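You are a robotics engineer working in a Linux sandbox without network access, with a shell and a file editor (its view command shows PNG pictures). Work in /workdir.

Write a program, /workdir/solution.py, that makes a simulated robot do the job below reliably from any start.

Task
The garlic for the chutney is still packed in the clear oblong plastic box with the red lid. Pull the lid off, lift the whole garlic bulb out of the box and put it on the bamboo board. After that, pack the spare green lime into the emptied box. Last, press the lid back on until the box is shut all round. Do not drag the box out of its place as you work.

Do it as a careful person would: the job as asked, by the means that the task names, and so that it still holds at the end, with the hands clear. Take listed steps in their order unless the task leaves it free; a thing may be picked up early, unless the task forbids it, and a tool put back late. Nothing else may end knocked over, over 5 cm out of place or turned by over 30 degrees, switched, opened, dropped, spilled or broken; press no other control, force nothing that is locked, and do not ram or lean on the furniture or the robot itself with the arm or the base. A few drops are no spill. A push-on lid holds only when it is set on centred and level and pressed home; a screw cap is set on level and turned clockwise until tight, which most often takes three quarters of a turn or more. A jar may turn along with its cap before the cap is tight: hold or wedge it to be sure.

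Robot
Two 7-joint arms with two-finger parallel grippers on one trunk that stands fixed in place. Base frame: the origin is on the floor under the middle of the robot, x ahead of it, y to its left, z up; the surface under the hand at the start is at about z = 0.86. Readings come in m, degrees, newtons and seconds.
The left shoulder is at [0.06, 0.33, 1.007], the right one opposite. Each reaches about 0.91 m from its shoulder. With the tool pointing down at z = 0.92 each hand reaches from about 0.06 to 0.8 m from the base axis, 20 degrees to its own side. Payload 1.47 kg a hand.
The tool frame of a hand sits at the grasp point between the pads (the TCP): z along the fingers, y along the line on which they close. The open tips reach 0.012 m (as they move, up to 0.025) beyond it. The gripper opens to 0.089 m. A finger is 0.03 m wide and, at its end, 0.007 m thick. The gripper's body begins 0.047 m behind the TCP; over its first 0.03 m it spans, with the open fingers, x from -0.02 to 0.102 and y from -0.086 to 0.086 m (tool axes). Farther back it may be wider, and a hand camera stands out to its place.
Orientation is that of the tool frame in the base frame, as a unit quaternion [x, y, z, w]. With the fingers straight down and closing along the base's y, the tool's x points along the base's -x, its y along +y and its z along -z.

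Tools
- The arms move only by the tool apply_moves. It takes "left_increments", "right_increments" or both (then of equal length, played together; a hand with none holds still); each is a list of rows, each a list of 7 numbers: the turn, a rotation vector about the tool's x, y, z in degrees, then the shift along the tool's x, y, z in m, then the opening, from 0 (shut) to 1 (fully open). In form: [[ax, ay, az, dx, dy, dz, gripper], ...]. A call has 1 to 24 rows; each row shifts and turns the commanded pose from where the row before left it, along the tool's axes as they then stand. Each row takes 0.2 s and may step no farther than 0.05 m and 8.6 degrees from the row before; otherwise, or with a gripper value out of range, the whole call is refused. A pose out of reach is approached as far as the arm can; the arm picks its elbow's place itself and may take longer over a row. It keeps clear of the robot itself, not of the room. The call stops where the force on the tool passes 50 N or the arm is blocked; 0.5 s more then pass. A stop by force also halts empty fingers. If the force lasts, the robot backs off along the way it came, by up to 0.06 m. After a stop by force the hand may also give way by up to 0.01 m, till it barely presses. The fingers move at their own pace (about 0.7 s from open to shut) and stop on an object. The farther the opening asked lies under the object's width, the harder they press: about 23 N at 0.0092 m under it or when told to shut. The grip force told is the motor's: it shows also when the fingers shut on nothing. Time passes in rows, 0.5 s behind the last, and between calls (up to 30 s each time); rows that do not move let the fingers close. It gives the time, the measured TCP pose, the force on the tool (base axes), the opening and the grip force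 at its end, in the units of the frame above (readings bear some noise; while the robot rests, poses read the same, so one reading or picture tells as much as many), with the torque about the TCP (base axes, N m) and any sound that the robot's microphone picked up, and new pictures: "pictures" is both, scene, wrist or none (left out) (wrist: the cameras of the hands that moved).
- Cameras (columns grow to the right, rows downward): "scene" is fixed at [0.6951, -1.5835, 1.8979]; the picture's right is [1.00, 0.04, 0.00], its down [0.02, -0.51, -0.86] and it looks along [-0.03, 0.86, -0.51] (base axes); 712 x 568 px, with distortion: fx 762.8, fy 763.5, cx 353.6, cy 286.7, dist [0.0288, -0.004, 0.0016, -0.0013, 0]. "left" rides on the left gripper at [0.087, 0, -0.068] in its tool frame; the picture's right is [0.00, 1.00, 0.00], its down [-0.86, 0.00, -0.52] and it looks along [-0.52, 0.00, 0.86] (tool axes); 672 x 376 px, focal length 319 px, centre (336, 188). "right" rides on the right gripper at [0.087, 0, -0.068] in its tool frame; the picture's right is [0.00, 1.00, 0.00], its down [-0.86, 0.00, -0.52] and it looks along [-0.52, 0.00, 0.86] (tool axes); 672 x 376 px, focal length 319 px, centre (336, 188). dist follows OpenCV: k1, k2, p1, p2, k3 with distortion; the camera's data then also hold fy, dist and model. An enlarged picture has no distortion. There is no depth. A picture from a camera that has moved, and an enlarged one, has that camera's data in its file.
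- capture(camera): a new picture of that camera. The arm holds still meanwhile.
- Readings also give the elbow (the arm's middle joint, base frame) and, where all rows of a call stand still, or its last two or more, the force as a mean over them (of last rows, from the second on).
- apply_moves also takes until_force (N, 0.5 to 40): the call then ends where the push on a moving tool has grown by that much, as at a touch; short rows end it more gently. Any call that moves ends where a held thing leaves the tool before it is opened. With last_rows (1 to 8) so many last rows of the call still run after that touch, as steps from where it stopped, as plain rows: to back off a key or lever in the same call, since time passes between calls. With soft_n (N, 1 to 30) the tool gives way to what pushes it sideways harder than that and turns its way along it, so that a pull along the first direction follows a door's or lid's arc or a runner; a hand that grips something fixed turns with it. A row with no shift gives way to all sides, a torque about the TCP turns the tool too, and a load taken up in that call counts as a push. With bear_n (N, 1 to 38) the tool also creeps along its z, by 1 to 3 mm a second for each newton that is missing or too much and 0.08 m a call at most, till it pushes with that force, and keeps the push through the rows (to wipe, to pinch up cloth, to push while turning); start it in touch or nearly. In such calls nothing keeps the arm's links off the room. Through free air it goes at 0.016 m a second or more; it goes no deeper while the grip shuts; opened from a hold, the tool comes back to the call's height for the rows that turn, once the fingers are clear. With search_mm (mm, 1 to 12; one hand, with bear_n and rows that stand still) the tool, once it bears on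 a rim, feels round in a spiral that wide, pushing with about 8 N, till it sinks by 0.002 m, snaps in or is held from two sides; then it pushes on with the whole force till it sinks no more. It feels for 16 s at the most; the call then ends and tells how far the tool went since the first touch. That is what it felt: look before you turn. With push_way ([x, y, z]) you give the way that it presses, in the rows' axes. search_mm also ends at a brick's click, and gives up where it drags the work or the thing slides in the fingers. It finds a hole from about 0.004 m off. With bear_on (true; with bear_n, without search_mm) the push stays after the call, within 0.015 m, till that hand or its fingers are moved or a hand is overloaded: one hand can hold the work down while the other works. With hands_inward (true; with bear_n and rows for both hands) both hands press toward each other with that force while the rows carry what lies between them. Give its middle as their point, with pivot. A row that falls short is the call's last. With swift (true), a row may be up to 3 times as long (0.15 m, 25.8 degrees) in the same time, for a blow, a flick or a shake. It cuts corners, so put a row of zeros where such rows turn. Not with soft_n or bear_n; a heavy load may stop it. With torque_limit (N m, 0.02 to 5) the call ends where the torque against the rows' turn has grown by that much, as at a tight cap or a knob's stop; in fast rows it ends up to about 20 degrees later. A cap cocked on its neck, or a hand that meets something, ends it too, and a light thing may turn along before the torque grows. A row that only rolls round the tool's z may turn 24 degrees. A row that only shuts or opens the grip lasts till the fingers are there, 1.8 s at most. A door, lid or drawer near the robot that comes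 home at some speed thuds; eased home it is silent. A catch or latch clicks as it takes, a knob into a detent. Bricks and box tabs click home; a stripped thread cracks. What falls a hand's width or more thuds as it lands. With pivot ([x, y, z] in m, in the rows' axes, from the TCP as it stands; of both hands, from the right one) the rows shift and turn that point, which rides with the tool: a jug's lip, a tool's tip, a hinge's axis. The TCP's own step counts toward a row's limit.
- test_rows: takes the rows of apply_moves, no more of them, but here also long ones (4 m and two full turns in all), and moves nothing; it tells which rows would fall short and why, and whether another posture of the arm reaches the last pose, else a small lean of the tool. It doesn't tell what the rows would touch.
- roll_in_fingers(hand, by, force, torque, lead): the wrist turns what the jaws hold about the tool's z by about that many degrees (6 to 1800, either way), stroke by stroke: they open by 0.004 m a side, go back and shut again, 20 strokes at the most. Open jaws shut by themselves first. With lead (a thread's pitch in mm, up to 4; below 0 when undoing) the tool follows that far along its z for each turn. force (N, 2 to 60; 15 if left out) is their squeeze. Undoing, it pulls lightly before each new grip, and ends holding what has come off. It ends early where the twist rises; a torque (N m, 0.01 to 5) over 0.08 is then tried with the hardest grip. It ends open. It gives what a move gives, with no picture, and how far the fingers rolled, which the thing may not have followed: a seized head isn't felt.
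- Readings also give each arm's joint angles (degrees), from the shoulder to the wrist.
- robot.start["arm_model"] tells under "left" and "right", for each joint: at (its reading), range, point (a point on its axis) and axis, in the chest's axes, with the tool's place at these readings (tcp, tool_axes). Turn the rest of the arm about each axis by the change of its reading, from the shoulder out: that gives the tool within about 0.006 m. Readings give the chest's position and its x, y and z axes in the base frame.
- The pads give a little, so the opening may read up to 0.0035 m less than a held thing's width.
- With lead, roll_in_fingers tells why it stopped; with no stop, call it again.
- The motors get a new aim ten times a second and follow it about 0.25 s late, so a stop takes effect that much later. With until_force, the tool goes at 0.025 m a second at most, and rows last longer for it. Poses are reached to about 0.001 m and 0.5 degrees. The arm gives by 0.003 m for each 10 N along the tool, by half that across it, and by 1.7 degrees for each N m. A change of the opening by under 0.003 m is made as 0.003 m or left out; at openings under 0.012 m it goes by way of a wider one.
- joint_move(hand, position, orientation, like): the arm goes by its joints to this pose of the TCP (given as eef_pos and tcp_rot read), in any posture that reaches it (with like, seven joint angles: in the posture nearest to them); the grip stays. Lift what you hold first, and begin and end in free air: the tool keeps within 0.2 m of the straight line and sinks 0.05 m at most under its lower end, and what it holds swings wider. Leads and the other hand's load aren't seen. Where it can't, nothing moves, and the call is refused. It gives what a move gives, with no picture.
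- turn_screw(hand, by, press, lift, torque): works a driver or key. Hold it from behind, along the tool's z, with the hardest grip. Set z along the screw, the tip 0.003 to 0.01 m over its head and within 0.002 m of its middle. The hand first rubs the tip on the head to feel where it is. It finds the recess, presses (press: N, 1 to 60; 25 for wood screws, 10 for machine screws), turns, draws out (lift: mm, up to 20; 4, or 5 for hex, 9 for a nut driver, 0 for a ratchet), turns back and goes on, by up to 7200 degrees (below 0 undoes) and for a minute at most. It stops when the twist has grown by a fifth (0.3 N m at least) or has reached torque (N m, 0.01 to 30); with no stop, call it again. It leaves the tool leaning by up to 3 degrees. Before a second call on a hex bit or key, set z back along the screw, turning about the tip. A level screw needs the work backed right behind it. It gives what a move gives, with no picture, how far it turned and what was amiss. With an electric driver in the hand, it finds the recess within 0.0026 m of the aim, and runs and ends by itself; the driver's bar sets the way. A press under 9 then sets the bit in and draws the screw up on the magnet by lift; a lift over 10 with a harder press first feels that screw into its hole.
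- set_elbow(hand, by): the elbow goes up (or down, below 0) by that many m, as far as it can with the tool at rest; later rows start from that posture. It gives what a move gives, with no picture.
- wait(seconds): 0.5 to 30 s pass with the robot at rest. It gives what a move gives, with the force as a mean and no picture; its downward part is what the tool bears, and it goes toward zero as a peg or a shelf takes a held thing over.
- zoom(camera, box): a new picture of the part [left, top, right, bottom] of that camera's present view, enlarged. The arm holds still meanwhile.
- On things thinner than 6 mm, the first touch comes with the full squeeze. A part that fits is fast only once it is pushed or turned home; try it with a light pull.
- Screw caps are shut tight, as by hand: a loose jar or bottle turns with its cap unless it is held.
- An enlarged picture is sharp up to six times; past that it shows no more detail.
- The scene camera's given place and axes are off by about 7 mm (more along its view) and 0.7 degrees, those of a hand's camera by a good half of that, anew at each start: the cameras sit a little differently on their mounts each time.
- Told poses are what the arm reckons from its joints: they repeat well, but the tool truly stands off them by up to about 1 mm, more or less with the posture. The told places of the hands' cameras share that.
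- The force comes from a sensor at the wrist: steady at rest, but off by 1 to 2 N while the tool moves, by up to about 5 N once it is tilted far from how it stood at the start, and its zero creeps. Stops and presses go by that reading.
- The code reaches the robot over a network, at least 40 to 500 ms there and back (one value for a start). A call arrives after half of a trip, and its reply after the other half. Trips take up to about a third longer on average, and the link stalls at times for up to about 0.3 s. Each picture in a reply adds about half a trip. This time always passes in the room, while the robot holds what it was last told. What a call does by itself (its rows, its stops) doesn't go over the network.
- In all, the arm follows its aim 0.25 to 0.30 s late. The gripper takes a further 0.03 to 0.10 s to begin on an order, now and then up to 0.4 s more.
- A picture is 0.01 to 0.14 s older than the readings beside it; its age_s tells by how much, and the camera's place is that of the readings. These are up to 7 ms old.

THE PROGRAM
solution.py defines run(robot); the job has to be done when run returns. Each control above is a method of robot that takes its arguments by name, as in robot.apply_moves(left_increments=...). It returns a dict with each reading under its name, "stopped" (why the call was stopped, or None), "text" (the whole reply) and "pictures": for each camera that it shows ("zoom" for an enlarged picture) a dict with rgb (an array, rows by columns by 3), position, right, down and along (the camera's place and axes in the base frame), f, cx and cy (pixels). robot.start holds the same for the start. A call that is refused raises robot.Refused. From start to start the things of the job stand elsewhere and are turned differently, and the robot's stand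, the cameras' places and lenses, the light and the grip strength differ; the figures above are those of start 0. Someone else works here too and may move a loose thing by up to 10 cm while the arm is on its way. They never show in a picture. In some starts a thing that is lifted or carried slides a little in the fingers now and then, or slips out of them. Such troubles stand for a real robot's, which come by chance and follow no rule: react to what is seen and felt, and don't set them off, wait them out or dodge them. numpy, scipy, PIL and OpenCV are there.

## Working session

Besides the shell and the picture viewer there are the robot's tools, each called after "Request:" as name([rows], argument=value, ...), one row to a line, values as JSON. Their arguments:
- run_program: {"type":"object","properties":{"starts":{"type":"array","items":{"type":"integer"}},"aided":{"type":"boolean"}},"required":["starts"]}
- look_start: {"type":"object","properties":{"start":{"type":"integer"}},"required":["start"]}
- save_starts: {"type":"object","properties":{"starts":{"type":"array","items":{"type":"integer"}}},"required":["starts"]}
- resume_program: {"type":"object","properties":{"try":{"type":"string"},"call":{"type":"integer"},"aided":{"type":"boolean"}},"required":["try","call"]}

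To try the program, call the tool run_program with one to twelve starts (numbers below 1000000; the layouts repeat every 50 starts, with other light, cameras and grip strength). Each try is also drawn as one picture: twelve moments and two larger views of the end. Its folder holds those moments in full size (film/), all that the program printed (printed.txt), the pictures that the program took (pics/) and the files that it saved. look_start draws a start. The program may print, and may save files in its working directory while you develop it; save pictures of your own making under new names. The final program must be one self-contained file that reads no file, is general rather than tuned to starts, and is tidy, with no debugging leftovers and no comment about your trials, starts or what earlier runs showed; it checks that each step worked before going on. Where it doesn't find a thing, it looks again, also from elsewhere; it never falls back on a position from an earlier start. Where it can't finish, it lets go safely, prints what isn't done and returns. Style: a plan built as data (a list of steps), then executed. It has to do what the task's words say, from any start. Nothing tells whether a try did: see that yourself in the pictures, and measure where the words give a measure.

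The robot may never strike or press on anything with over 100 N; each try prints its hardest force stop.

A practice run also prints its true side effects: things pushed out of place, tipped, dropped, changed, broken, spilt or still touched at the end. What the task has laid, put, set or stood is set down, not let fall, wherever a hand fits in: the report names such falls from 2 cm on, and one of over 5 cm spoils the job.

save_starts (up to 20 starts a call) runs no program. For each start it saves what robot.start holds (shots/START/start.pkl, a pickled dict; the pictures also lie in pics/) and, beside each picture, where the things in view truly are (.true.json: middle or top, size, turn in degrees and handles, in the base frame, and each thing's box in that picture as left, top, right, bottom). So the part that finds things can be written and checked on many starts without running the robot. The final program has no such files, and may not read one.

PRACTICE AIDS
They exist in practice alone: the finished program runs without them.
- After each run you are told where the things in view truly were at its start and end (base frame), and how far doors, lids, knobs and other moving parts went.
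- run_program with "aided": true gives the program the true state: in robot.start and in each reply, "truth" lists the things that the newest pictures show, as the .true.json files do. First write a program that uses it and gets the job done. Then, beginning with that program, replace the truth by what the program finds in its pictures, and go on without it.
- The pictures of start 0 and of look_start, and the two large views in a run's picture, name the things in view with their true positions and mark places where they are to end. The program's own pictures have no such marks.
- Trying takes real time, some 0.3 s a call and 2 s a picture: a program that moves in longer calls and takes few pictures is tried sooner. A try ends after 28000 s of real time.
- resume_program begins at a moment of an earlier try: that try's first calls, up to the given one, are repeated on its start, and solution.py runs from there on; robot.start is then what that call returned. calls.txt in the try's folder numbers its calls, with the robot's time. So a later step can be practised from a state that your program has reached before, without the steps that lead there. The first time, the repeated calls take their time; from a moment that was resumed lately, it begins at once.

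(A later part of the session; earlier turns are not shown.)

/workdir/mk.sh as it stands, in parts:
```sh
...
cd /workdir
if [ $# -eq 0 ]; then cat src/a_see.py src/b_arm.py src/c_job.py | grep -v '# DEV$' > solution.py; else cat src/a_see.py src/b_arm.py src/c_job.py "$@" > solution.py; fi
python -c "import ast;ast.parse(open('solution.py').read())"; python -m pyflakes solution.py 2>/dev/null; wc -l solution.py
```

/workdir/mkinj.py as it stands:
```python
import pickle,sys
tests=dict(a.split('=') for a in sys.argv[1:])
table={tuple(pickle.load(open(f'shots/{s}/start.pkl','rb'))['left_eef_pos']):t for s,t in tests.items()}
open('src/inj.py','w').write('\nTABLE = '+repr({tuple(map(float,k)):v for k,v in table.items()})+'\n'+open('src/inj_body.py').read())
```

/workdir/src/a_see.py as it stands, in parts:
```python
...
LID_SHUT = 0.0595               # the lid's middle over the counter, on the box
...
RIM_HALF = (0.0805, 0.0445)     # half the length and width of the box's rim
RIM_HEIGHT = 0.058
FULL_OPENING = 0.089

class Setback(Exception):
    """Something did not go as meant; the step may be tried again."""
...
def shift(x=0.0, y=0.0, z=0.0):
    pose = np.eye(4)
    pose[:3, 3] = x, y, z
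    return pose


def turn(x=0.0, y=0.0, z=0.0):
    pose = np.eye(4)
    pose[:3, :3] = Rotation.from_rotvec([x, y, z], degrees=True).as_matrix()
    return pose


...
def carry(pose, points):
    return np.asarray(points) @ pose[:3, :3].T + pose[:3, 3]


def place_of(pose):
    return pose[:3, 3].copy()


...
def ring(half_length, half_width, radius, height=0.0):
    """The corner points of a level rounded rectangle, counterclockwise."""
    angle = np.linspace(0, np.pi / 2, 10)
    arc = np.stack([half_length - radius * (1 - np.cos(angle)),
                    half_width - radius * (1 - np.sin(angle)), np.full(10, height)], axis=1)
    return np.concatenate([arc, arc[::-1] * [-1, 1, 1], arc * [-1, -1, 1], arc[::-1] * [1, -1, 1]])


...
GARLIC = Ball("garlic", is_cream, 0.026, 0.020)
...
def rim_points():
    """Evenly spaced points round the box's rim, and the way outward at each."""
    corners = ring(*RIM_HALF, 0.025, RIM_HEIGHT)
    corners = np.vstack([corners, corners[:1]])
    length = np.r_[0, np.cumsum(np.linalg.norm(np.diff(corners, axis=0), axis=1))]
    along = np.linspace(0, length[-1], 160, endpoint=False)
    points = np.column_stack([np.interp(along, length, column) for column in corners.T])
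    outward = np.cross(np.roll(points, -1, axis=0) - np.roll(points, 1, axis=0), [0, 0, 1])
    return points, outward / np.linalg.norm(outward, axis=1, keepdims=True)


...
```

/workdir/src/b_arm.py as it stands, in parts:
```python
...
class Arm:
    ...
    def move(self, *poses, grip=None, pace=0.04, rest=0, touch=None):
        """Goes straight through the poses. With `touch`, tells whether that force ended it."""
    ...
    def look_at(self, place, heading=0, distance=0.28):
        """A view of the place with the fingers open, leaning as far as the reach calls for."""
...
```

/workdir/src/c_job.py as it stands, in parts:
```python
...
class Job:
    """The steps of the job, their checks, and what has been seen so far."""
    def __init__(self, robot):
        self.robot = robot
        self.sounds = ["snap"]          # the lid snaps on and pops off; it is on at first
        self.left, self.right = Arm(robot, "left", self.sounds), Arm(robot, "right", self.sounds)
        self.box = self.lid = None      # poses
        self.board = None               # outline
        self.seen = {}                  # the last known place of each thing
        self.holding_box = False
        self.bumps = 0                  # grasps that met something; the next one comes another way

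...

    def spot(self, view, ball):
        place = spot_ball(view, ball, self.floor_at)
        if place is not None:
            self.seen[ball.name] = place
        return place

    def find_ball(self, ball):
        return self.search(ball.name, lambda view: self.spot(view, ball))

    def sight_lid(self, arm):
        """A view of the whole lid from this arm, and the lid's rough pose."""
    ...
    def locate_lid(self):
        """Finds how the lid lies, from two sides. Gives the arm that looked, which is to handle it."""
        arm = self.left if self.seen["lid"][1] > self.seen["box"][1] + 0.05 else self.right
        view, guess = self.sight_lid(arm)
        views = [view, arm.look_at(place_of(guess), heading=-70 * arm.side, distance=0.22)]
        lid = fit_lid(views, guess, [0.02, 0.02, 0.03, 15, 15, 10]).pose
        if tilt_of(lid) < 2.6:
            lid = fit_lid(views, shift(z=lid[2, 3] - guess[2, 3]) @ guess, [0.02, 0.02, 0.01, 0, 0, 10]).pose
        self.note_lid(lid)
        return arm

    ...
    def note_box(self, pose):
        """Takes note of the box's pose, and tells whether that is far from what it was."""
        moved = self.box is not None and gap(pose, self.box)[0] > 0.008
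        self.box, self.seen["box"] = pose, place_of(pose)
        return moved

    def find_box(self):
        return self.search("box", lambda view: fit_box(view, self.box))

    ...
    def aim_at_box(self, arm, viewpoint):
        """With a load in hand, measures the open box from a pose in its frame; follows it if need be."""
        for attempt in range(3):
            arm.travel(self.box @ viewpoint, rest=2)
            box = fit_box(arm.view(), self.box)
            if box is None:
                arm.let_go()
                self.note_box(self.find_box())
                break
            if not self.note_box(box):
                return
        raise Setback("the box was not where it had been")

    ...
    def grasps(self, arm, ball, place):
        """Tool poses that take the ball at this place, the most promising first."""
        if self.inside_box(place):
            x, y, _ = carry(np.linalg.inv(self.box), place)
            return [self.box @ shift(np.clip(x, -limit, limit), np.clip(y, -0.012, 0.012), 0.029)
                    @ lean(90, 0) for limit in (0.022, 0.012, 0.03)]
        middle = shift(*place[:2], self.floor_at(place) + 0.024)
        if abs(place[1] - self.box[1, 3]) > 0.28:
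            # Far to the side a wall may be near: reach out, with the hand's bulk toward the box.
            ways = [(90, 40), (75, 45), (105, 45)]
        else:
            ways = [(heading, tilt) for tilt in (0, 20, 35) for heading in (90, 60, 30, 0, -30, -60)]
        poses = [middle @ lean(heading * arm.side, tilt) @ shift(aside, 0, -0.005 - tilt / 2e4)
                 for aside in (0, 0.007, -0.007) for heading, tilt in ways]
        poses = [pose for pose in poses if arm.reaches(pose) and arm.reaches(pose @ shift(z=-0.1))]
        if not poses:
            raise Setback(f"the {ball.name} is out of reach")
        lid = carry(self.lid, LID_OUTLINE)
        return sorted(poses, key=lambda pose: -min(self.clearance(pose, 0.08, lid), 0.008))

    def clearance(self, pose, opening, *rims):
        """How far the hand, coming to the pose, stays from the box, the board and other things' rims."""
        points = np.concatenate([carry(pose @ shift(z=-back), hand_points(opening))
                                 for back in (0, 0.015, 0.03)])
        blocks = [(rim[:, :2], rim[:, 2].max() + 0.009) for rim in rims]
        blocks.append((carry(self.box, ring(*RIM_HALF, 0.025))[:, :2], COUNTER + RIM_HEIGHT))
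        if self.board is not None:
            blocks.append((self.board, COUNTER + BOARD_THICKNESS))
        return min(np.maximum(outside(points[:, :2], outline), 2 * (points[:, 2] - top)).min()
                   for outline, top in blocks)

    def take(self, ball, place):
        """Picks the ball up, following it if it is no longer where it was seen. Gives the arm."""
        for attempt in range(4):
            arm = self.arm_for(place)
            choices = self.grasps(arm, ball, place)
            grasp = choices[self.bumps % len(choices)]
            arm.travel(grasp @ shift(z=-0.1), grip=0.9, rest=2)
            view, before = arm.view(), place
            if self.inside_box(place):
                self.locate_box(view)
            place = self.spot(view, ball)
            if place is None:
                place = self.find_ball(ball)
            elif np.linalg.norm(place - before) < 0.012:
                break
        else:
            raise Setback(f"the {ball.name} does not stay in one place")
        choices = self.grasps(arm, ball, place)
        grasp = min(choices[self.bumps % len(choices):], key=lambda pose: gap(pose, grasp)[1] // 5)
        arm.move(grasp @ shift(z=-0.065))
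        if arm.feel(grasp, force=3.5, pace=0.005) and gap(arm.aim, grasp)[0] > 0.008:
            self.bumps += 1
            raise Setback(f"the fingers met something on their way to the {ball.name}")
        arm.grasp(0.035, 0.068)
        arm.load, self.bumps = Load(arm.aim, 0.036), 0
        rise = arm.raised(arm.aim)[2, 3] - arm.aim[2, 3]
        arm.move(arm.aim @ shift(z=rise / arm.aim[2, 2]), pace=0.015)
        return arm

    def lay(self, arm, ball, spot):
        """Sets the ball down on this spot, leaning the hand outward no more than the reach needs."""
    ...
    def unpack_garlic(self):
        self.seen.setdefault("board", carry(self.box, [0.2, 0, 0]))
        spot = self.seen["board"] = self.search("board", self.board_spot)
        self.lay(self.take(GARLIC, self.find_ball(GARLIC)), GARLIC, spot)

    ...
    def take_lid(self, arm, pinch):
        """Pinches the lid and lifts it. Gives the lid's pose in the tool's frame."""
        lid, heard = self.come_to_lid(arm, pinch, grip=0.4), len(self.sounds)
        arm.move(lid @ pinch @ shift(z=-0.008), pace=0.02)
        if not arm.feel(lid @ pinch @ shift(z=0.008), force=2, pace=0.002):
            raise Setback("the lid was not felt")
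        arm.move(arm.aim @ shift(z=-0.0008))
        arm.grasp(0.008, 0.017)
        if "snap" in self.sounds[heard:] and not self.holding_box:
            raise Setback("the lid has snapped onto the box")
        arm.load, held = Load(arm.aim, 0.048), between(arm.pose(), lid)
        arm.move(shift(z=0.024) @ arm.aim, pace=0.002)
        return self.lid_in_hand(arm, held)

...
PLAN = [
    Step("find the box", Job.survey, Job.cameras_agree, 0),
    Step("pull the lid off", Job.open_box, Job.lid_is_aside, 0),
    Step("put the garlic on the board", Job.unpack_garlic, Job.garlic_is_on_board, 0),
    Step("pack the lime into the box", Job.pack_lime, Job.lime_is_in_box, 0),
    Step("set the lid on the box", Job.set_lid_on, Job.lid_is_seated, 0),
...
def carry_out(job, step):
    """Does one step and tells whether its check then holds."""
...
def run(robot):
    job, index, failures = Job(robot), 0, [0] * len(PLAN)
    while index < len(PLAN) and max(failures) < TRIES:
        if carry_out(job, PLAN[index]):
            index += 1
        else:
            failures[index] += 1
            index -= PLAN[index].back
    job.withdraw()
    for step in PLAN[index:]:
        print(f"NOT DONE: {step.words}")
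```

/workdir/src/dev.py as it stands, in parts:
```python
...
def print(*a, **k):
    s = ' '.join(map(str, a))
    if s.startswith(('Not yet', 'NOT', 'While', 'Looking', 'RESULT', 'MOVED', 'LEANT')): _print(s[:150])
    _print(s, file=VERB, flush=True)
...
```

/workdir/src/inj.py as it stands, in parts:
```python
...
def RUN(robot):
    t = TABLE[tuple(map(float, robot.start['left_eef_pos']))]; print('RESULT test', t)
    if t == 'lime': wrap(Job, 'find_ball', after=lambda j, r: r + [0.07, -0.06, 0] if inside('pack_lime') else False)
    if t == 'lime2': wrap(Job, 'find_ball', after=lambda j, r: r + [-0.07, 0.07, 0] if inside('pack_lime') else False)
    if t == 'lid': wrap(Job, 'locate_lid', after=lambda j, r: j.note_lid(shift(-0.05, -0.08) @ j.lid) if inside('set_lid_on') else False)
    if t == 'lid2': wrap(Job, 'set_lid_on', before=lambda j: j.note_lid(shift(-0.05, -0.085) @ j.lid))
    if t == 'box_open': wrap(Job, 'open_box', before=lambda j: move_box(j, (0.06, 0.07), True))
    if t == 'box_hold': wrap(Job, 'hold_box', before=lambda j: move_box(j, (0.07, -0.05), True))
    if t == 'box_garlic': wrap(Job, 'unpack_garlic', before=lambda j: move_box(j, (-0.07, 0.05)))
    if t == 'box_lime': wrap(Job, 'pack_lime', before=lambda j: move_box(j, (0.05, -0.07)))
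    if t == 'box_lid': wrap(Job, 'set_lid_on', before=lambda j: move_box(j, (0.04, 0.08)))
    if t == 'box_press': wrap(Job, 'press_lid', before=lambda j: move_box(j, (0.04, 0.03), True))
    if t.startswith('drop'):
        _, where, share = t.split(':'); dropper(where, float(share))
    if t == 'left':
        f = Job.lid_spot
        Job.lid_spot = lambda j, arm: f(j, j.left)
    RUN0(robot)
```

View /workdir/m.png

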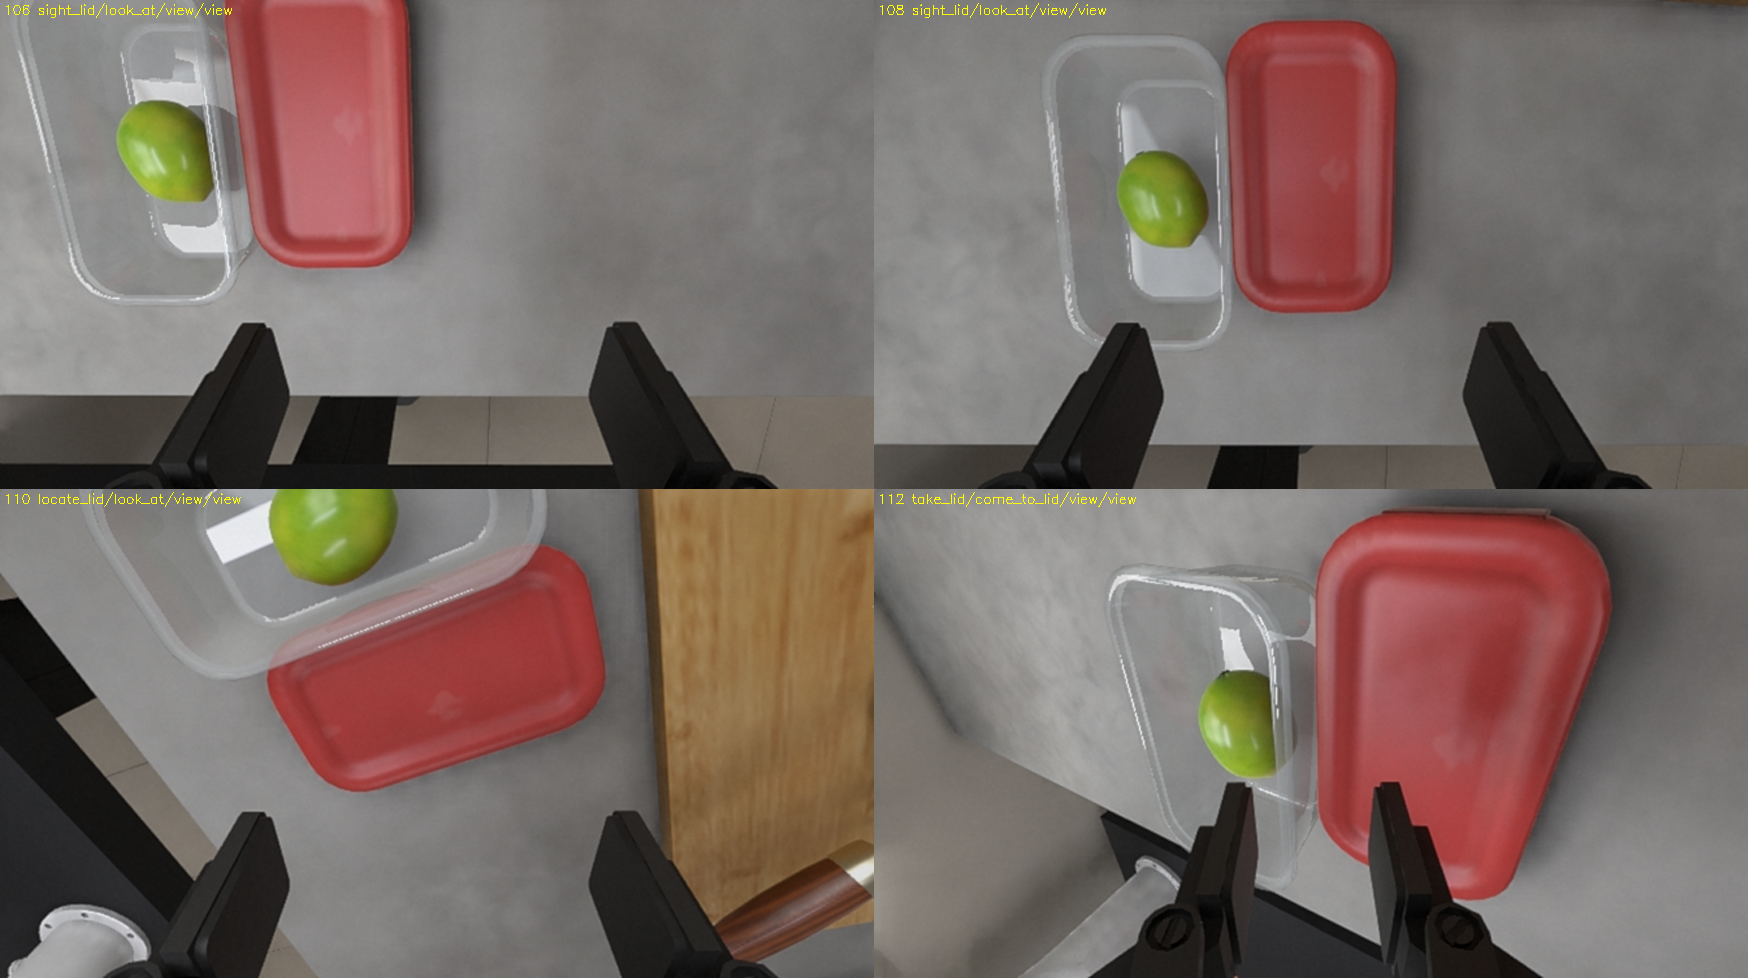

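```bash
cd /workdir && python - <<'E'
import glob,re,numpy as np
m=[]
for f in glob.glob('runs/0[12][0-9]_*/verbose.txt'):
    for l in open(f):
        if l.startswith('      lid ['):
            v=eval(l[l.rindex('['):]); m.append((max(v),len(v),f))
for n in (1,2,3):
    x=np.array([a for a,b,c in m if b==n]); print(n,len(x),np.percentile(x,[50,90,99]),sorted([(a,c[5:17]) for a,b,c in m if b==n and '023_start20' not in c])[-5:])
s=open('src/c_job.py').read()
s=s.replace('''        arm = self.left if self.seen["lid"][1] > self.seen["box"][1] + 0.05 else self.right
        view, guess = self.sight_lid(arm)
        views = [view, arm.look_at(place_of(guess), heading=-70 * arm.side, distance=0.22)]
''','''        arm = self.left if self.seen["lid"][1] > self.seen["box"][1] + 0.05 else self.right
        view, guess = self.sight_lid(arm)
        side = -1 if guess[1, 3] < self.seen["box"][1] - 0.05 else 1      # not across the box
        heading = side * (70, 50, 90)[self.retries % 3]
        views = [view, arm.look_at(place_of(guess), heading, distance=0.22)]
''')
s=s.replace('''        self.bumps = 0 ''','''        self.retries = 0                # of the present step; each one looks from elsewhere
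        self.bumps = 0 ''')
s=s.replace('''    def spot(self, view, ball):''','''    def away_from_box(self, place, within):
        """The level way off the box, for a place beside it and this near its rim; else zeros."""
        local, core = carry(np.linalg.inv(self.box), place)[:2], np.subtract(RIM_HALF, RIM_CORNER)
        way = self.box[:3, :2] @ (local - np.clip(local, -core, core))
        distance = np.linalg.norm(way)
        return way / distance if 0.01 < distance - RIM_CORNER < within else np.zeros(3)

    def spot(self, view, ball):''')
s=s.replace('''        arm.move(arm.aim @ shift(z=rise / arm.aim[2, 2]), pace=0.015)
''','''        away = self.away_from_box(place, 0.06)
        way = 0.4 * away + [0, 0, 1] if away.any() else arm.aim[:3, 2] / arm.aim[2, 2]
        arm.move(shift(*rise * way) @ arm.aim, pace=0.015)
''')
s=s.replace('''        arm.move(shift(z=0.024) @ arm.aim, pace=0.002)
''','''        away = self.away_from_box(place_of(lid), 0.07)
        arm.move(shift(*0.015 * away) @ shift(z=0.024) @ arm.aim, pace=0.002)
''')
s=s.replace('''        self.lay(self.take(GARLIC, self.find_ball(GARLIC)), GARLIC, spot)''','''        self.note_box(self.find_box())
        self.lay(self.take(GARLIC, self.find_ball(GARLIC)), GARLIC, spot)''')
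s=s.replace('''        if abs(place[1] - self.box[1, 3]) > 0.28:
            # Far to the side a wall may be near: reach out, with the hand's bulk toward the box.
            ways = [(90, 40), (75, 45), (105, 45)]
''','''        sideways = abs(place[1] - self.box[1, 3])
        if sideways > 0.28:
            # Far to the side a wall may be near: reach out, with the hand's bulk toward the box.
            heading = np.interp(sideways, (0.42, 0.46), (72, 90))
            ways = [(heading, 40), (heading - 15, 45), (heading + 15, 45)]
''')
s=s.replace("ring(*RIM_HALF, 0.025)","ring(*RIM_HALF, RIM_CORNER)")
s=s.replace('''        if carry_out(job, PLAN[index]):''','''        job.retries = failures[index]
        if carry_out(job, PLAN[index]):''')
open('src/c_job.py','w').write(s)
s=open('src/a_see.py').read()
s=s.replace("RIM_HEIGHT = 0.058\n","RIM_CORNER = 0.025\nRIM_HEIGHT = 0.058\n").replace("ring(*RIM_HALF, 0.025, RIM_HEIGHT)","ring(*RIM_HALF, RIM_CORNER, RIM_HEIGHT)")
open('src/a_see.py','w').write(s)
s=open('src/inj_body.py').read()
s=s.replace('''    if t == 'left':''','''    if t.startswith('lidat'):
        _, x, y, z, yaw = t.split(':'); f = Job.work_lid_on; done = []
        def work(j, arm, held):
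            if done: return f(j, arm, held)
            done.append(1)
            arm.move(j.box @ shift(float(x), float(y), LID_SHUT + float(z)) @ turn(z=float(yaw)) @ np.linalg.inv(held), pace=0.02, rest=1)
            arm.load = None; arm.move(grip=0.3, rest=4); raise Setback('INJECTED drop')
        Job.work_lid_on = work
    if t == 'left':''')
open('src/inj_body.py','w').write(s)
E
python mkinj.py 6=drop:unpack_garlic:0.6 20=drop:set_lid_on:1.0 18=none 3=none 0=lidat:0:-0.06:0.033:0 2=lidat:0.01:-0.035:0.033:8 10=lidat:0:-0.008:0.025:0 15=lidat:0.0:0.06:0.033:-5 25=lidat:0.015:0.0:0.03:0 29=lidat:-0.01:-0.075:0.033:-12 && ./mk.sh src/dev.py src/inj.py
```

```text
1 337 [0.14   0.19   0.3292] [(0.29, '023_start10/'), (0.31, '019_start14/'), (0.34, '022_start20/'), (0.42, '019_start20/'), (0.42, '020_start58/')]
2 543 [0.16   0.248  0.9316] [(0.32, '022_start20/'), (0.33, '018_start4/v'), (0.33, '019_start12/'), (0.35, '019_start12/'), (0.36, '019_start20/')]
3 96 [0.18   0.22   0.2505] [(0.23, '018_start4/v'), (0.23, '019_start17/'), (0.23, '020_start69/'), (0.25, '019_start5/v'), (0.26, '022_start6/v')]
1153 solution.py
```

Request:
run_program(starts=[6,20,18,3,0,2,10,15,25,29], aided=true)

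```text
start 6: the program ran to its end; ended at 270 s after 148 calls; force stops 0; side effects: none; picture: runs/024_start6/film.png
truly, at the start (base frame, m): food box middle [0.53, -0.02, 0.89], turned 0.0 degrees; garlic bulb middle [0.529, -0.021, 0.89], turned -90.0 degrees; bamboo board middle [0.813, -0.165, 0.869], turned -94.0 degrees; lime middle [0.482, 0.372, 0.884]; food box top [0.53, -0.02, 0.864], turned 0.0 degrees; lid middle [0.53, -0.02, 0.919], turned 0.0 degrees
truly, at the end (base frame, m): food box middle [0.527, -0.022, 0.89], turned -1.0 degrees; garlic bulb middle [0.707, 0.018, 0.904], turned 160.0 degrees; bamboo board middle [0.813, -0.165, 0.869], turned -94.0 degrees; lime middle [0.522, -0.023, 0.887]; food box top [0.527, -0.022, 0.864], turned -1.0 degrees; small steel bowl middle [0.68, 0.385, 0.88], turned -90.0 degrees; garlic clove middle [0.688, 0.229, 0.87], turned 126.0 degrees; garlic clove middle [0.682, 0.192, 0.87], turned -142.0 degrees; garlic clove middle [0.725, 0.23, 0.87], turned 94.0 degrees; small steel plate middle [0.71, 0.205, 0.868], turned -90.0 degrees; garlic clove middle [0.714, 0.173, 0.87], turned -90.0 degrees; garlic clove middle [0.74, 0.199, 0.87], turned 2.0 degrees; small steel bowl middle [0.77, 0.33, 0.88], turned -90.0 degrees; lid middle [0.527, -0.022, 0.919], turned -1.0 degrees; small steel bowl middle [0.78, 0.43, 0.88], turned -90.0 degrees; stone mortar middle [0.87, 0.2, 0.896], turned -90.0 degrees
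RESULT test drop:unpack_garlic:0.6
Not yet done: put the garlic on the board (INJECTED drop)

start 20: the program ran to its end; ended at 332 s after 166 calls; force stops 0; side effects: none; picture: runs/024_start20/film.png
truly, at the start (base frame, m): food box middle [0.58, -0.02, 0.89], turned 0.0 degrees; garlic bulb middle [0.579, -0.021, 0.89], turned -90.0 degrees; bamboo board middle [0.863, -0.165, 0.869], turned -94.0 degrees; lime middle [0.531, 0.249, 0.884]; food box top [0.58, -0.02, 0.864], turned 0.0 degrees; lid middle [0.58, -0.02, 0.919], turned 0.0 degrees
truly, at the end (base frame, m): food box middle [0.58, -0.021, 0.89], turned -1.0 degrees; garlic bulb middle [0.782, 0.006, 0.904], turned 156.0 degrees; bamboo board middle [0.863, -0.165, 0.869], turned -94.0 degrees; lime middle [0.58, -0.021, 0.888]; food box top [0.58, -0.021, 0.864], turned -1.0 degrees; small steel bowl middle [0.73, 0.385, 0.88], turned -90.0 degrees; garlic clove middle [0.738, 0.228, 0.87], turned 126.0 degrees; garlic clove middle [0.732, 0.192, 0.87], turned -142.0 degrees; small steel plate middle [0.76, 0.205, 0.868], turned -90.0 degrees; garlic clove middle [0.775, 0.23, 0.87], turned 94.0 degrees; garlic clove middle [0.764, 0.173, 0.87], turned -90.0 degrees; garlic clove middle [0.79, 0.199, 0.87], turned 2.0 degrees; lid middle [0.58, -0.021, 0.919], turned -1.0 degrees; small steel bowl middle [0.82, 0.33, 0.88], turned -90.0 degrees; small steel bowl middle [0.83, 0.43, 0.88], turned -90.0 degrees
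truly, parts that move: top left counter drawer slides from 0 (shut) to 705 (open) mm: 0 at the start, 0 to 0 on the way, 0 at the end
RESULT test drop:set_lid_on:1.0
Not yet done: set the lid on the box (INJECTED drop)

start 18: the program ran to its end; ended at 348 s after 177 calls; force stops 0; side effects: none; picture: runs/024_start18/film.png
truly, at the start (base frame, m): food box middle [0.48, 0.03, 0.89], turned 0.0 degrees; garlic bulb middle [0.479, 0.029, 0.89], turned -90.0 degrees; bamboo board middle [0.763, -0.115, 0.869], turned -94.0 degrees; lime middle [0.533, 0.454, 0.884]; food box top [0.48, 0.03, 0.864], turned 0.0 degrees; lid middle [0.48, 0.03, 0.919], turned 0.0 degrees
truly, at the end (base frame, m): food box middle [0.481, 0.026, 0.89], turned -1.0 degrees; garlic bulb middle [0.675, 0.057, 0.904], turned 154.0 degrees; bamboo board middle [0.763, -0.115, 0.869], turned -94.0 degrees; lime middle [0.469, 0.023, 0.887]; food box top [0.481, 0.026, 0.864], turned -1.0 degrees; garlic clove middle [0.638, 0.279, 0.87], turned 126.0 degrees; garlic clove middle [0.632, 0.242, 0.87], turned -142.0 degrees; small steel plate middle [0.66, 0.255, 0.868], turned -90.0 degrees; garlic clove middle [0.675, 0.281, 0.87], turned 94.0 degrees; garlic clove middle [0.664, 0.223, 0.87], turned -90.0 degrees; garlic clove middle [0.69, 0.249, 0.87], turned 2.0 degrees; small steel bowl middle [0.63, 0.435, 0.88], turned -90.0 degrees; small steel bowl middle [0.72, 0.38, 0.88], turned -90.0 degrees; lid middle [0.481, 0.026, 0.919], turned -1.0 degrees; small steel bowl middle [0.73, 0.48, 0.88], turned -90.0 degrees; stone mortar middle [0.82, 0.25, 0.896], turned -90.0 degrees
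RESULT test none
Not yet done: set the lid on the box (the load slipped out of the right hand)
Not yet done: set the lid on the box (the check does not hold)

start 3: the program ran to its end; ended at 272 s after 158 calls; force stops 0; side effects: none; picture: runs/024_start3/film.png
truly, at the start (base frame, m): food box middle [0.53, -0.02, 0.89], turned 0.0 degrees; garlic bulb middle [0.529, -0.021, 0.89], turned -90.0 degrees; bamboo board middle [0.813, -0.165, 0.869], turned -94.0 degrees; lime middle [0.586, 0.361, 0.884]; food box top [0.53, -0.02, 0.864], turned 0.0 degrees; lid middle [0.53, -0.02, 0.919], turned 0.0 degrees; garlic clove middle [0.682, 0.192, 0.87], turned -142.0 degrees; garlic clove middle [0.688, 0.229, 0.87], turned 126.0 degrees
truly, at the end (base frame, m): food box middle [0.531, -0.023, 0.89], turned 0.0 degrees; garlic bulb middle [0.725, 0.007, 0.904], turned 151.0 degrees; bamboo board middle [0.813, -0.165, 0.869], turned -94.0 degrees; lime middle [0.529, -0.031, 0.889]; food box top [0.531, -0.023, 0.864], turned 0.0 degrees; small steel bowl middle [0.68, 0.385, 0.88], turned -90.0 degrees; garlic clove middle [0.688, 0.229, 0.87], turned 126.0 degrees; garlic clove middle [0.682, 0.192, 0.87], turned -142.0 degrees; garlic clove middle [0.725, 0.231, 0.87], turned 94.0 degrees; small steel plate middle [0.71, 0.205, 0.868], turned -90.0 degrees; garlic clove middle [0.714, 0.173, 0.87], turned -90.0 degrees; garlic clove middle [0.74, 0.199, 0.87], turned 2.0 degrees; small steel bowl middle [0.77, 0.33, 0.88], turned -90.0 degrees; lid middle [0.531, -0.023, 0.919], turned -1.0 degrees; small steel bowl middle [0.78, 0.43, 0.88], turned -90.0 degrees; stone mortar middle [0.87, 0.2, 0.896], turned -90.0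 degrees
RESULT test none
Not yet done: pull the lid off (the load slipped out of the right hand)
Not yet done: set the lid on the box (the load slipped out of the right hand)

start 0: the program ran to its end; ended at 329 s after 153 calls; force stops 0; side effects: none; picture: runs/024_start0/film.png
truly, at the start (base frame, m): food box middle [0.53, -0.02, 0.89], turned 0.0 degrees; garlic bulb middle [0.529, -0.021, 0.89], turned -90.0 degrees; bamboo board middle [0.813, -0.165, 0.869], turned -94.0 degrees; lime middle [0.454, 0.244, 0.884]; food box top [0.53, -0.02, 0.864], turned 0.0 degrees; lid middle [0.53, -0.02, 0.919], turned 0.0 degrees; garlic clove middle [0.682, 0.192, 0.87], turned -142.0 degrees
truly, at the end (base frame, m): food box middle [0.532, -0.022, 0.89], turned -1.0 degrees; garlic bulb middle [0.73, 0.007, 0.904], turned 153.0 degrees; bamboo board middle [0.813, -0.165, 0.869], turned -94.0 degrees; lime middle [0.532, -0.023, 0.888]; food box top [0.532, -0.022, 0.864], turned -1.0 degrees; small steel bowl middle [0.68, 0.385, 0.88], turned -90.0 degrees; garlic clove middle [0.688, 0.229, 0.87], turned 126.0 degrees; garlic clove middle [0.682, 0.192, 0.87], turned -142.0 degrees; garlic clove middle [0.725, 0.23, 0.87], turned 94.0 degrees; small steel plate middle [0.71, 0.205, 0.868], turned -90.0 degrees; garlic clove middle [0.714, 0.173, 0.87], turned -90.0 degrees; garlic clove middle [0.74, 0.199, 0.87], turned 2.0 degrees; small steel bowl middle [0.77, 0.33, 0.88], turned -90.0 degrees; lid middle [0.532, -0.022, 0.919], turned -1.0 degrees; small steel bowl middle [0.78, 0.43, 0.88], turned -90.0 degrees; stone mortar middle [0.87, 0.2, 0.896], turned -90.0 degrees
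RESULT test lidat:0:-0.06:0.033:0
Not yet done: set the lid on the box (INJECTED drop)

start 2: the program ran to its end; ended at 286 s after 168 calls; force stops 0; side effects: none; picture: runs/024_start2/film.png
truly, at the start (base frame, m): food box middle [0.53, -0.02, 0.89], turned 0.0 degrees; garlic bulb middle [0.529, -0.021, 0.89], turned -90.0 degrees; bamboo board middle [0.813, -0.165, 0.869], turned -94.0 degrees; lime middle [0.501, 0.151, 0.884]; food box top [0.53, -0.02, 0.864], turned 0.0 degrees; lid middle [0.53, -0.02, 0.919], turned 0.0 degrees
truly, at the end (base frame, m): food box middle [0.53, -0.019, 0.89], turned -1.0 degrees; garlic bulb middle [0.727, 0.012, 0.904], turned 154.0 degrees; bamboo board middle [0.813, -0.165, 0.869], turned -94.0 degrees; lime middle [0.53, -0.018, 0.888]; food box top [0.53, -0.019, 0.864], turned -1.0 degrees; small steel bowl middle [0.68, 0.385, 0.88], turned -90.0 degrees; garlic clove middle [0.688, 0.229, 0.87], turned 126.0 degrees; garlic clove middle [0.682, 0.192, 0.87], turned -142.0 degrees; garlic clove middle [0.725, 0.23, 0.87], turned 94.0 degrees; small steel plate middle [0.71, 0.205, 0.868], turned -90.0 degrees; garlic clove middle [0.714, 0.173, 0.87], turned -90.0 degrees; garlic clove middle [0.74, 0.199, 0.87], turned 2.0 degrees; small steel bowl middle [0.77, 0.33, 0.88], turned -90.0 degrees; lid middle [0.53, -0.019, 0.919], turned -1.0 degrees; small steel bowl middle [0.78, 0.43, 0.88], turned -90.0 degrees; stone mortar middle [0.87, 0.2, 0.896], turned -90.0 degrees
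truly, parts that move: top left counter drawer slides from 0 (shut) to 705 (open) mm: 0 at the start, 0 to 0 on the way, 0 at the end; second left counter drawer slides from 0 (shut) to 705 (open) mm: 0 at the start, 0 to 0 on the way, 0 at the end
RESULT test lidat:0.01:-0.035:0.033:8
Not yet done: set the lid on the box (INJECTED drop)
Not yet done: set the lid on the box (the right hand shut to 0.000 m)

start 10: the program ran to its end; ended at 324 s after 160 calls; force stops 0; side effects: none; picture: runs/024_start10/film.png
truly, at the start (base frame, m): food box middle [0.48, -0.02, 0.89], turned 0.0 degrees; garlic bulb middle [0.479, -0.021, 0.89], turned -90.0 degrees; bamboo board middle [0.763, -0.165, 0.869], turned -94.0 degrees; lime middle [0.496, 0.227, 0.884]; food box top [0.48, -0.02, 0.864], turned 0.0 degrees; lid middle [0.48, -0.02, 0.919], turned 0.0 degrees; garlic clove middle [0.632, 0.192, 0.87], turned -142.0 degrees
truly, at the end (base frame, m): food box middle [0.479, -0.021, 0.89], turned 0.0 degrees; garlic bulb middle [0.674, 0.011, 0.904], turned 151.0 degrees; bamboo board middle [0.763, -0.165, 0.869], turned -94.0 degrees; lime middle [0.479, -0.023, 0.888]; food box top [0.479, -0.021, 0.864], turned 0.0 degrees; small steel bowl middle [0.63, 0.385, 0.88], turned -90.0 degrees; small steel plate middle [0.66, 0.205, 0.868], turned -90.0 degrees; small steel bowl middle [0.72, 0.33, 0.88], turned -90.0 degrees; lid middle [0.479, -0.021, 0.919], turned 0.0 degrees; stone mortar middle [0.82, 0.2, 0.896], turned -90.0 degrees; turmeric cup middle [0.692, -0.561, 0.882], turned -90.0 degrees; tempering pan middle [0.712, -0.219, 0.917], turned -90.0 degrees; steel spoon middle [0.777, -0.25, 0.93], turned -84.0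 degrees; rock salt cup middle [0.653, -0.615, 0.882], turned -90.0 degrees; top left counter drawer middle [0.653, 0.189, 0.741], slid to 0.0 (shut 0.0, open 0.705); flowered dish middle [0.774, -0.197, 0.892], turned -90.0 degrees
truly, parts that move: top left counter drawer slides from 0 (shut) to 705 (open) mm: 0 at the start, 0 to 0 on the way, 0 at the end
RESULT test lidat:0:-0.008:0.025:0
Not yet done: set the lid on the box (INJECTED drop)
Not yet done: set the lid on the box (the right hand shut to 0.000 m)
Not yet done: set the lid on the box (the right hand shut to 0.000 m)

start 15: the program ran to its end; ended at 340 s after 164 calls; force stops 0; side effects: none; picture: runs/024_start15/film.png
truly, at the start (base frame, m): food box middle [0.53, 0.03, 0.89], turned 0.0 degrees; garlic bulb middle [0.529, 0.029, 0.89], turned -90.0 degrees; bamboo board middle [0.813, -0.115, 0.869], turned -94.0 degrees; lime middle [0.483, 0.164, 0.884]; food box top [0.53, 0.03, 0.864], turned 0.0 degrees; lid middle [0.53, 0.03, 0.919], turned 0.0 degrees
truly, at the end (base frame, m): food box middle [0.533, 0.033, 0.89], turned -1.0 degrees; garlic bulb middle [0.725, 0.059, 0.904], turned 157.0 degrees; bamboo board middle [0.813, -0.115, 0.869], turned -94.0 degrees; lime middle [0.535, 0.03, 0.888]; food box top [0.533, 0.033, 0.864], turned -1.0 degrees; garlic clove middle [0.682, 0.242, 0.87], turned -142.0 degrees; garlic clove middle [0.688, 0.279, 0.87], turned 126.0 degrees; small steel plate middle [0.71, 0.255, 0.868], turned -90.0 degrees; garlic clove middle [0.714, 0.223, 0.87], turned -90.0 degrees; garlic clove middle [0.725, 0.28, 0.87], turned 94.0 degrees; small steel bowl middle [0.68, 0.435, 0.88], turned -90.0 degrees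; lid middle [0.533, 0.033, 0.919], turned -1.0 degrees; garlic clove middle [0.74, 0.249, 0.87], turned 2.0 degrees; small steel bowl middle [0.77, 0.38, 0.88], turned -90.0 degrees; small steel bowl middle [0.78, 0.48, 0.88], turned -90.0 degrees; turmeric cup middle [0.742, -0.511, 0.882], turned -90.0 degrees
RESULT test lidat:0.0:0.06:0.033:-5
Not yet done: set the lid on the box (INJECTED drop)
While letting go: the right hand did not get there: out of reach
While letting go: the right hand did not get there: out of reach
While letting go: the right hand did not get there: out of reach
Not yet done: set the lid on the box (the right hand did not get there: out of reach)

start 25: the program ran to its end; ended at 266 s after 152 calls; force stops 0; side effects: none; picture: runs/024_start25/film.png
truly, at the start (base frame, m): food box middle [0.53, -0.02, 0.89], turned 0.0 degrees; garlic bulb middle [0.529, -0.021, 0.89], turned -90.0 degrees; bamboo board middle [0.813, -0.165, 0.869], turned -94.0 degrees; lime middle [0.573, 0.216, 0.884]; food box top [0.53, -0.02, 0.864], turned 0.0 degrees; lid middle [0.53, -0.02, 0.919], turned 0.0 degrees; garlic clove middle [0.682, 0.192, 0.87], turned -142.0 degrees
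truly, at the end (base frame, m): food box middle [0.529, -0.023, 0.89], turned -1.0 degrees; garlic bulb middle [0.729, 0.008, 0.904], turned 153.0 degrees; bamboo board middle [0.813, -0.165, 0.869], turned -94.0 degrees; lime middle [0.529, -0.023, 0.888]; food box top [0.529, -0.023, 0.864], turned -1.0 degrees; small steel bowl middle [0.68, 0.385, 0.88], turned -90.0 degrees; garlic clove middle [0.688, 0.229, 0.87], turned 126.0 degrees; garlic clove middle [0.682, 0.192, 0.87], turned -142.0 degrees; small steel plate middle [0.71, 0.205, 0.868], turned -90.0 degrees; small steel bowl middle [0.77, 0.33, 0.88], turned -90.0 degrees; lid middle [0.529, -0.023, 0.919], turned -1.0 degrees; small steel bowl middle [0.78, 0.43, 0.88], turned -90.0 degrees; stone mortar middle [0.87, 0.2, 0.896], turned -90.0 degrees; top left counter drawer middle [0.703, 0.189, 0.741], slid to 0.0 (shut 0.0, open 0.705); turmeric cup middle [0.742, -0.561, 0.882], turned -90.0 degrees; rock salt cup middle [0.703, -0.615, 0.882], turned -90.0 degrees
truly, parts that move: top left counter drawer slides from 0 (shut) to 705 (open) mm: 0 at the start, 0 to 0 on the way, 0 at the end
RESULT test lidat:0.015:0.0:0.03:0
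Not yet done: set the lid on the box (INJECTED drop)

start 29: the program ran to its end; ended at 288 s after 168 calls; force stops 0; side effects: none; picture: runs/024_start29/film.png
truly, at the start (base frame, m): food box middle [0.53, -0.02, 0.89], turned 0.0 degrees; garlic bulb middle [0.529, -0.021, 0.89], turned -90.0 degrees; bamboo board middle [0.813, -0.165, 0.869], turned -94.0 degrees; lime middle [0.379, 0.205, 0.884]; food box top [0.53, -0.02, 0.864], turned 0.0 degrees; lid middle [0.53, -0.02, 0.919], turned 0.0 degrees
truly, at the end (base frame, m): food box middle [0.533, -0.017, 0.89], turned -1.0 degrees; garlic bulb middle [0.731, 0.006, 0.904], turned 155.0 degrees; bamboo board middle [0.813, -0.165, 0.869], turned -94.0 degrees; lime middle [0.533, -0.019, 0.888]; food box top [0.533, -0.017, 0.864], turned -1.0 degrees; small steel bowl middle [0.68, 0.385, 0.88], turned -90.0 degrees; garlic clove middle [0.688, 0.229, 0.87], turned 126.0 degrees; garlic clove middle [0.682, 0.192, 0.87], turned -142.0 degrees; garlic clove middle [0.725, 0.231, 0.87], turned 94.0 degrees; small steel plate middle [0.71, 0.205, 0.868], turned -90.0 degrees; garlic clove middle [0.714, 0.173, 0.87], turned -90.0 degrees; garlic clove middle [0.74, 0.199, 0.87], turned 2.0 degrees; small steel bowl middle [0.77, 0.33, 0.88], turned -90.0 degrees; lid middle [0.533, -0.017, 0.919], turned -1.0 degrees; small steel bowl middle [0.78, 0.43, 0.88], turned -90.0 degrees; stone mortar middle [0.87, 0.2, 0.896], turned -90.0 degrees
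truly, parts that move: top left counter drawer slides from 0 (shut) to 705 (open) mm: 0 at the start, 0 to 0 on the way, 0 at the end
RESULT test lidat:-0.01:-0.075:0.033:-12
Not yet done: set the lid on the box (INJECTED drop)
Not yet done: set the lid on the box (the right hand shut to 0.000 m)
```

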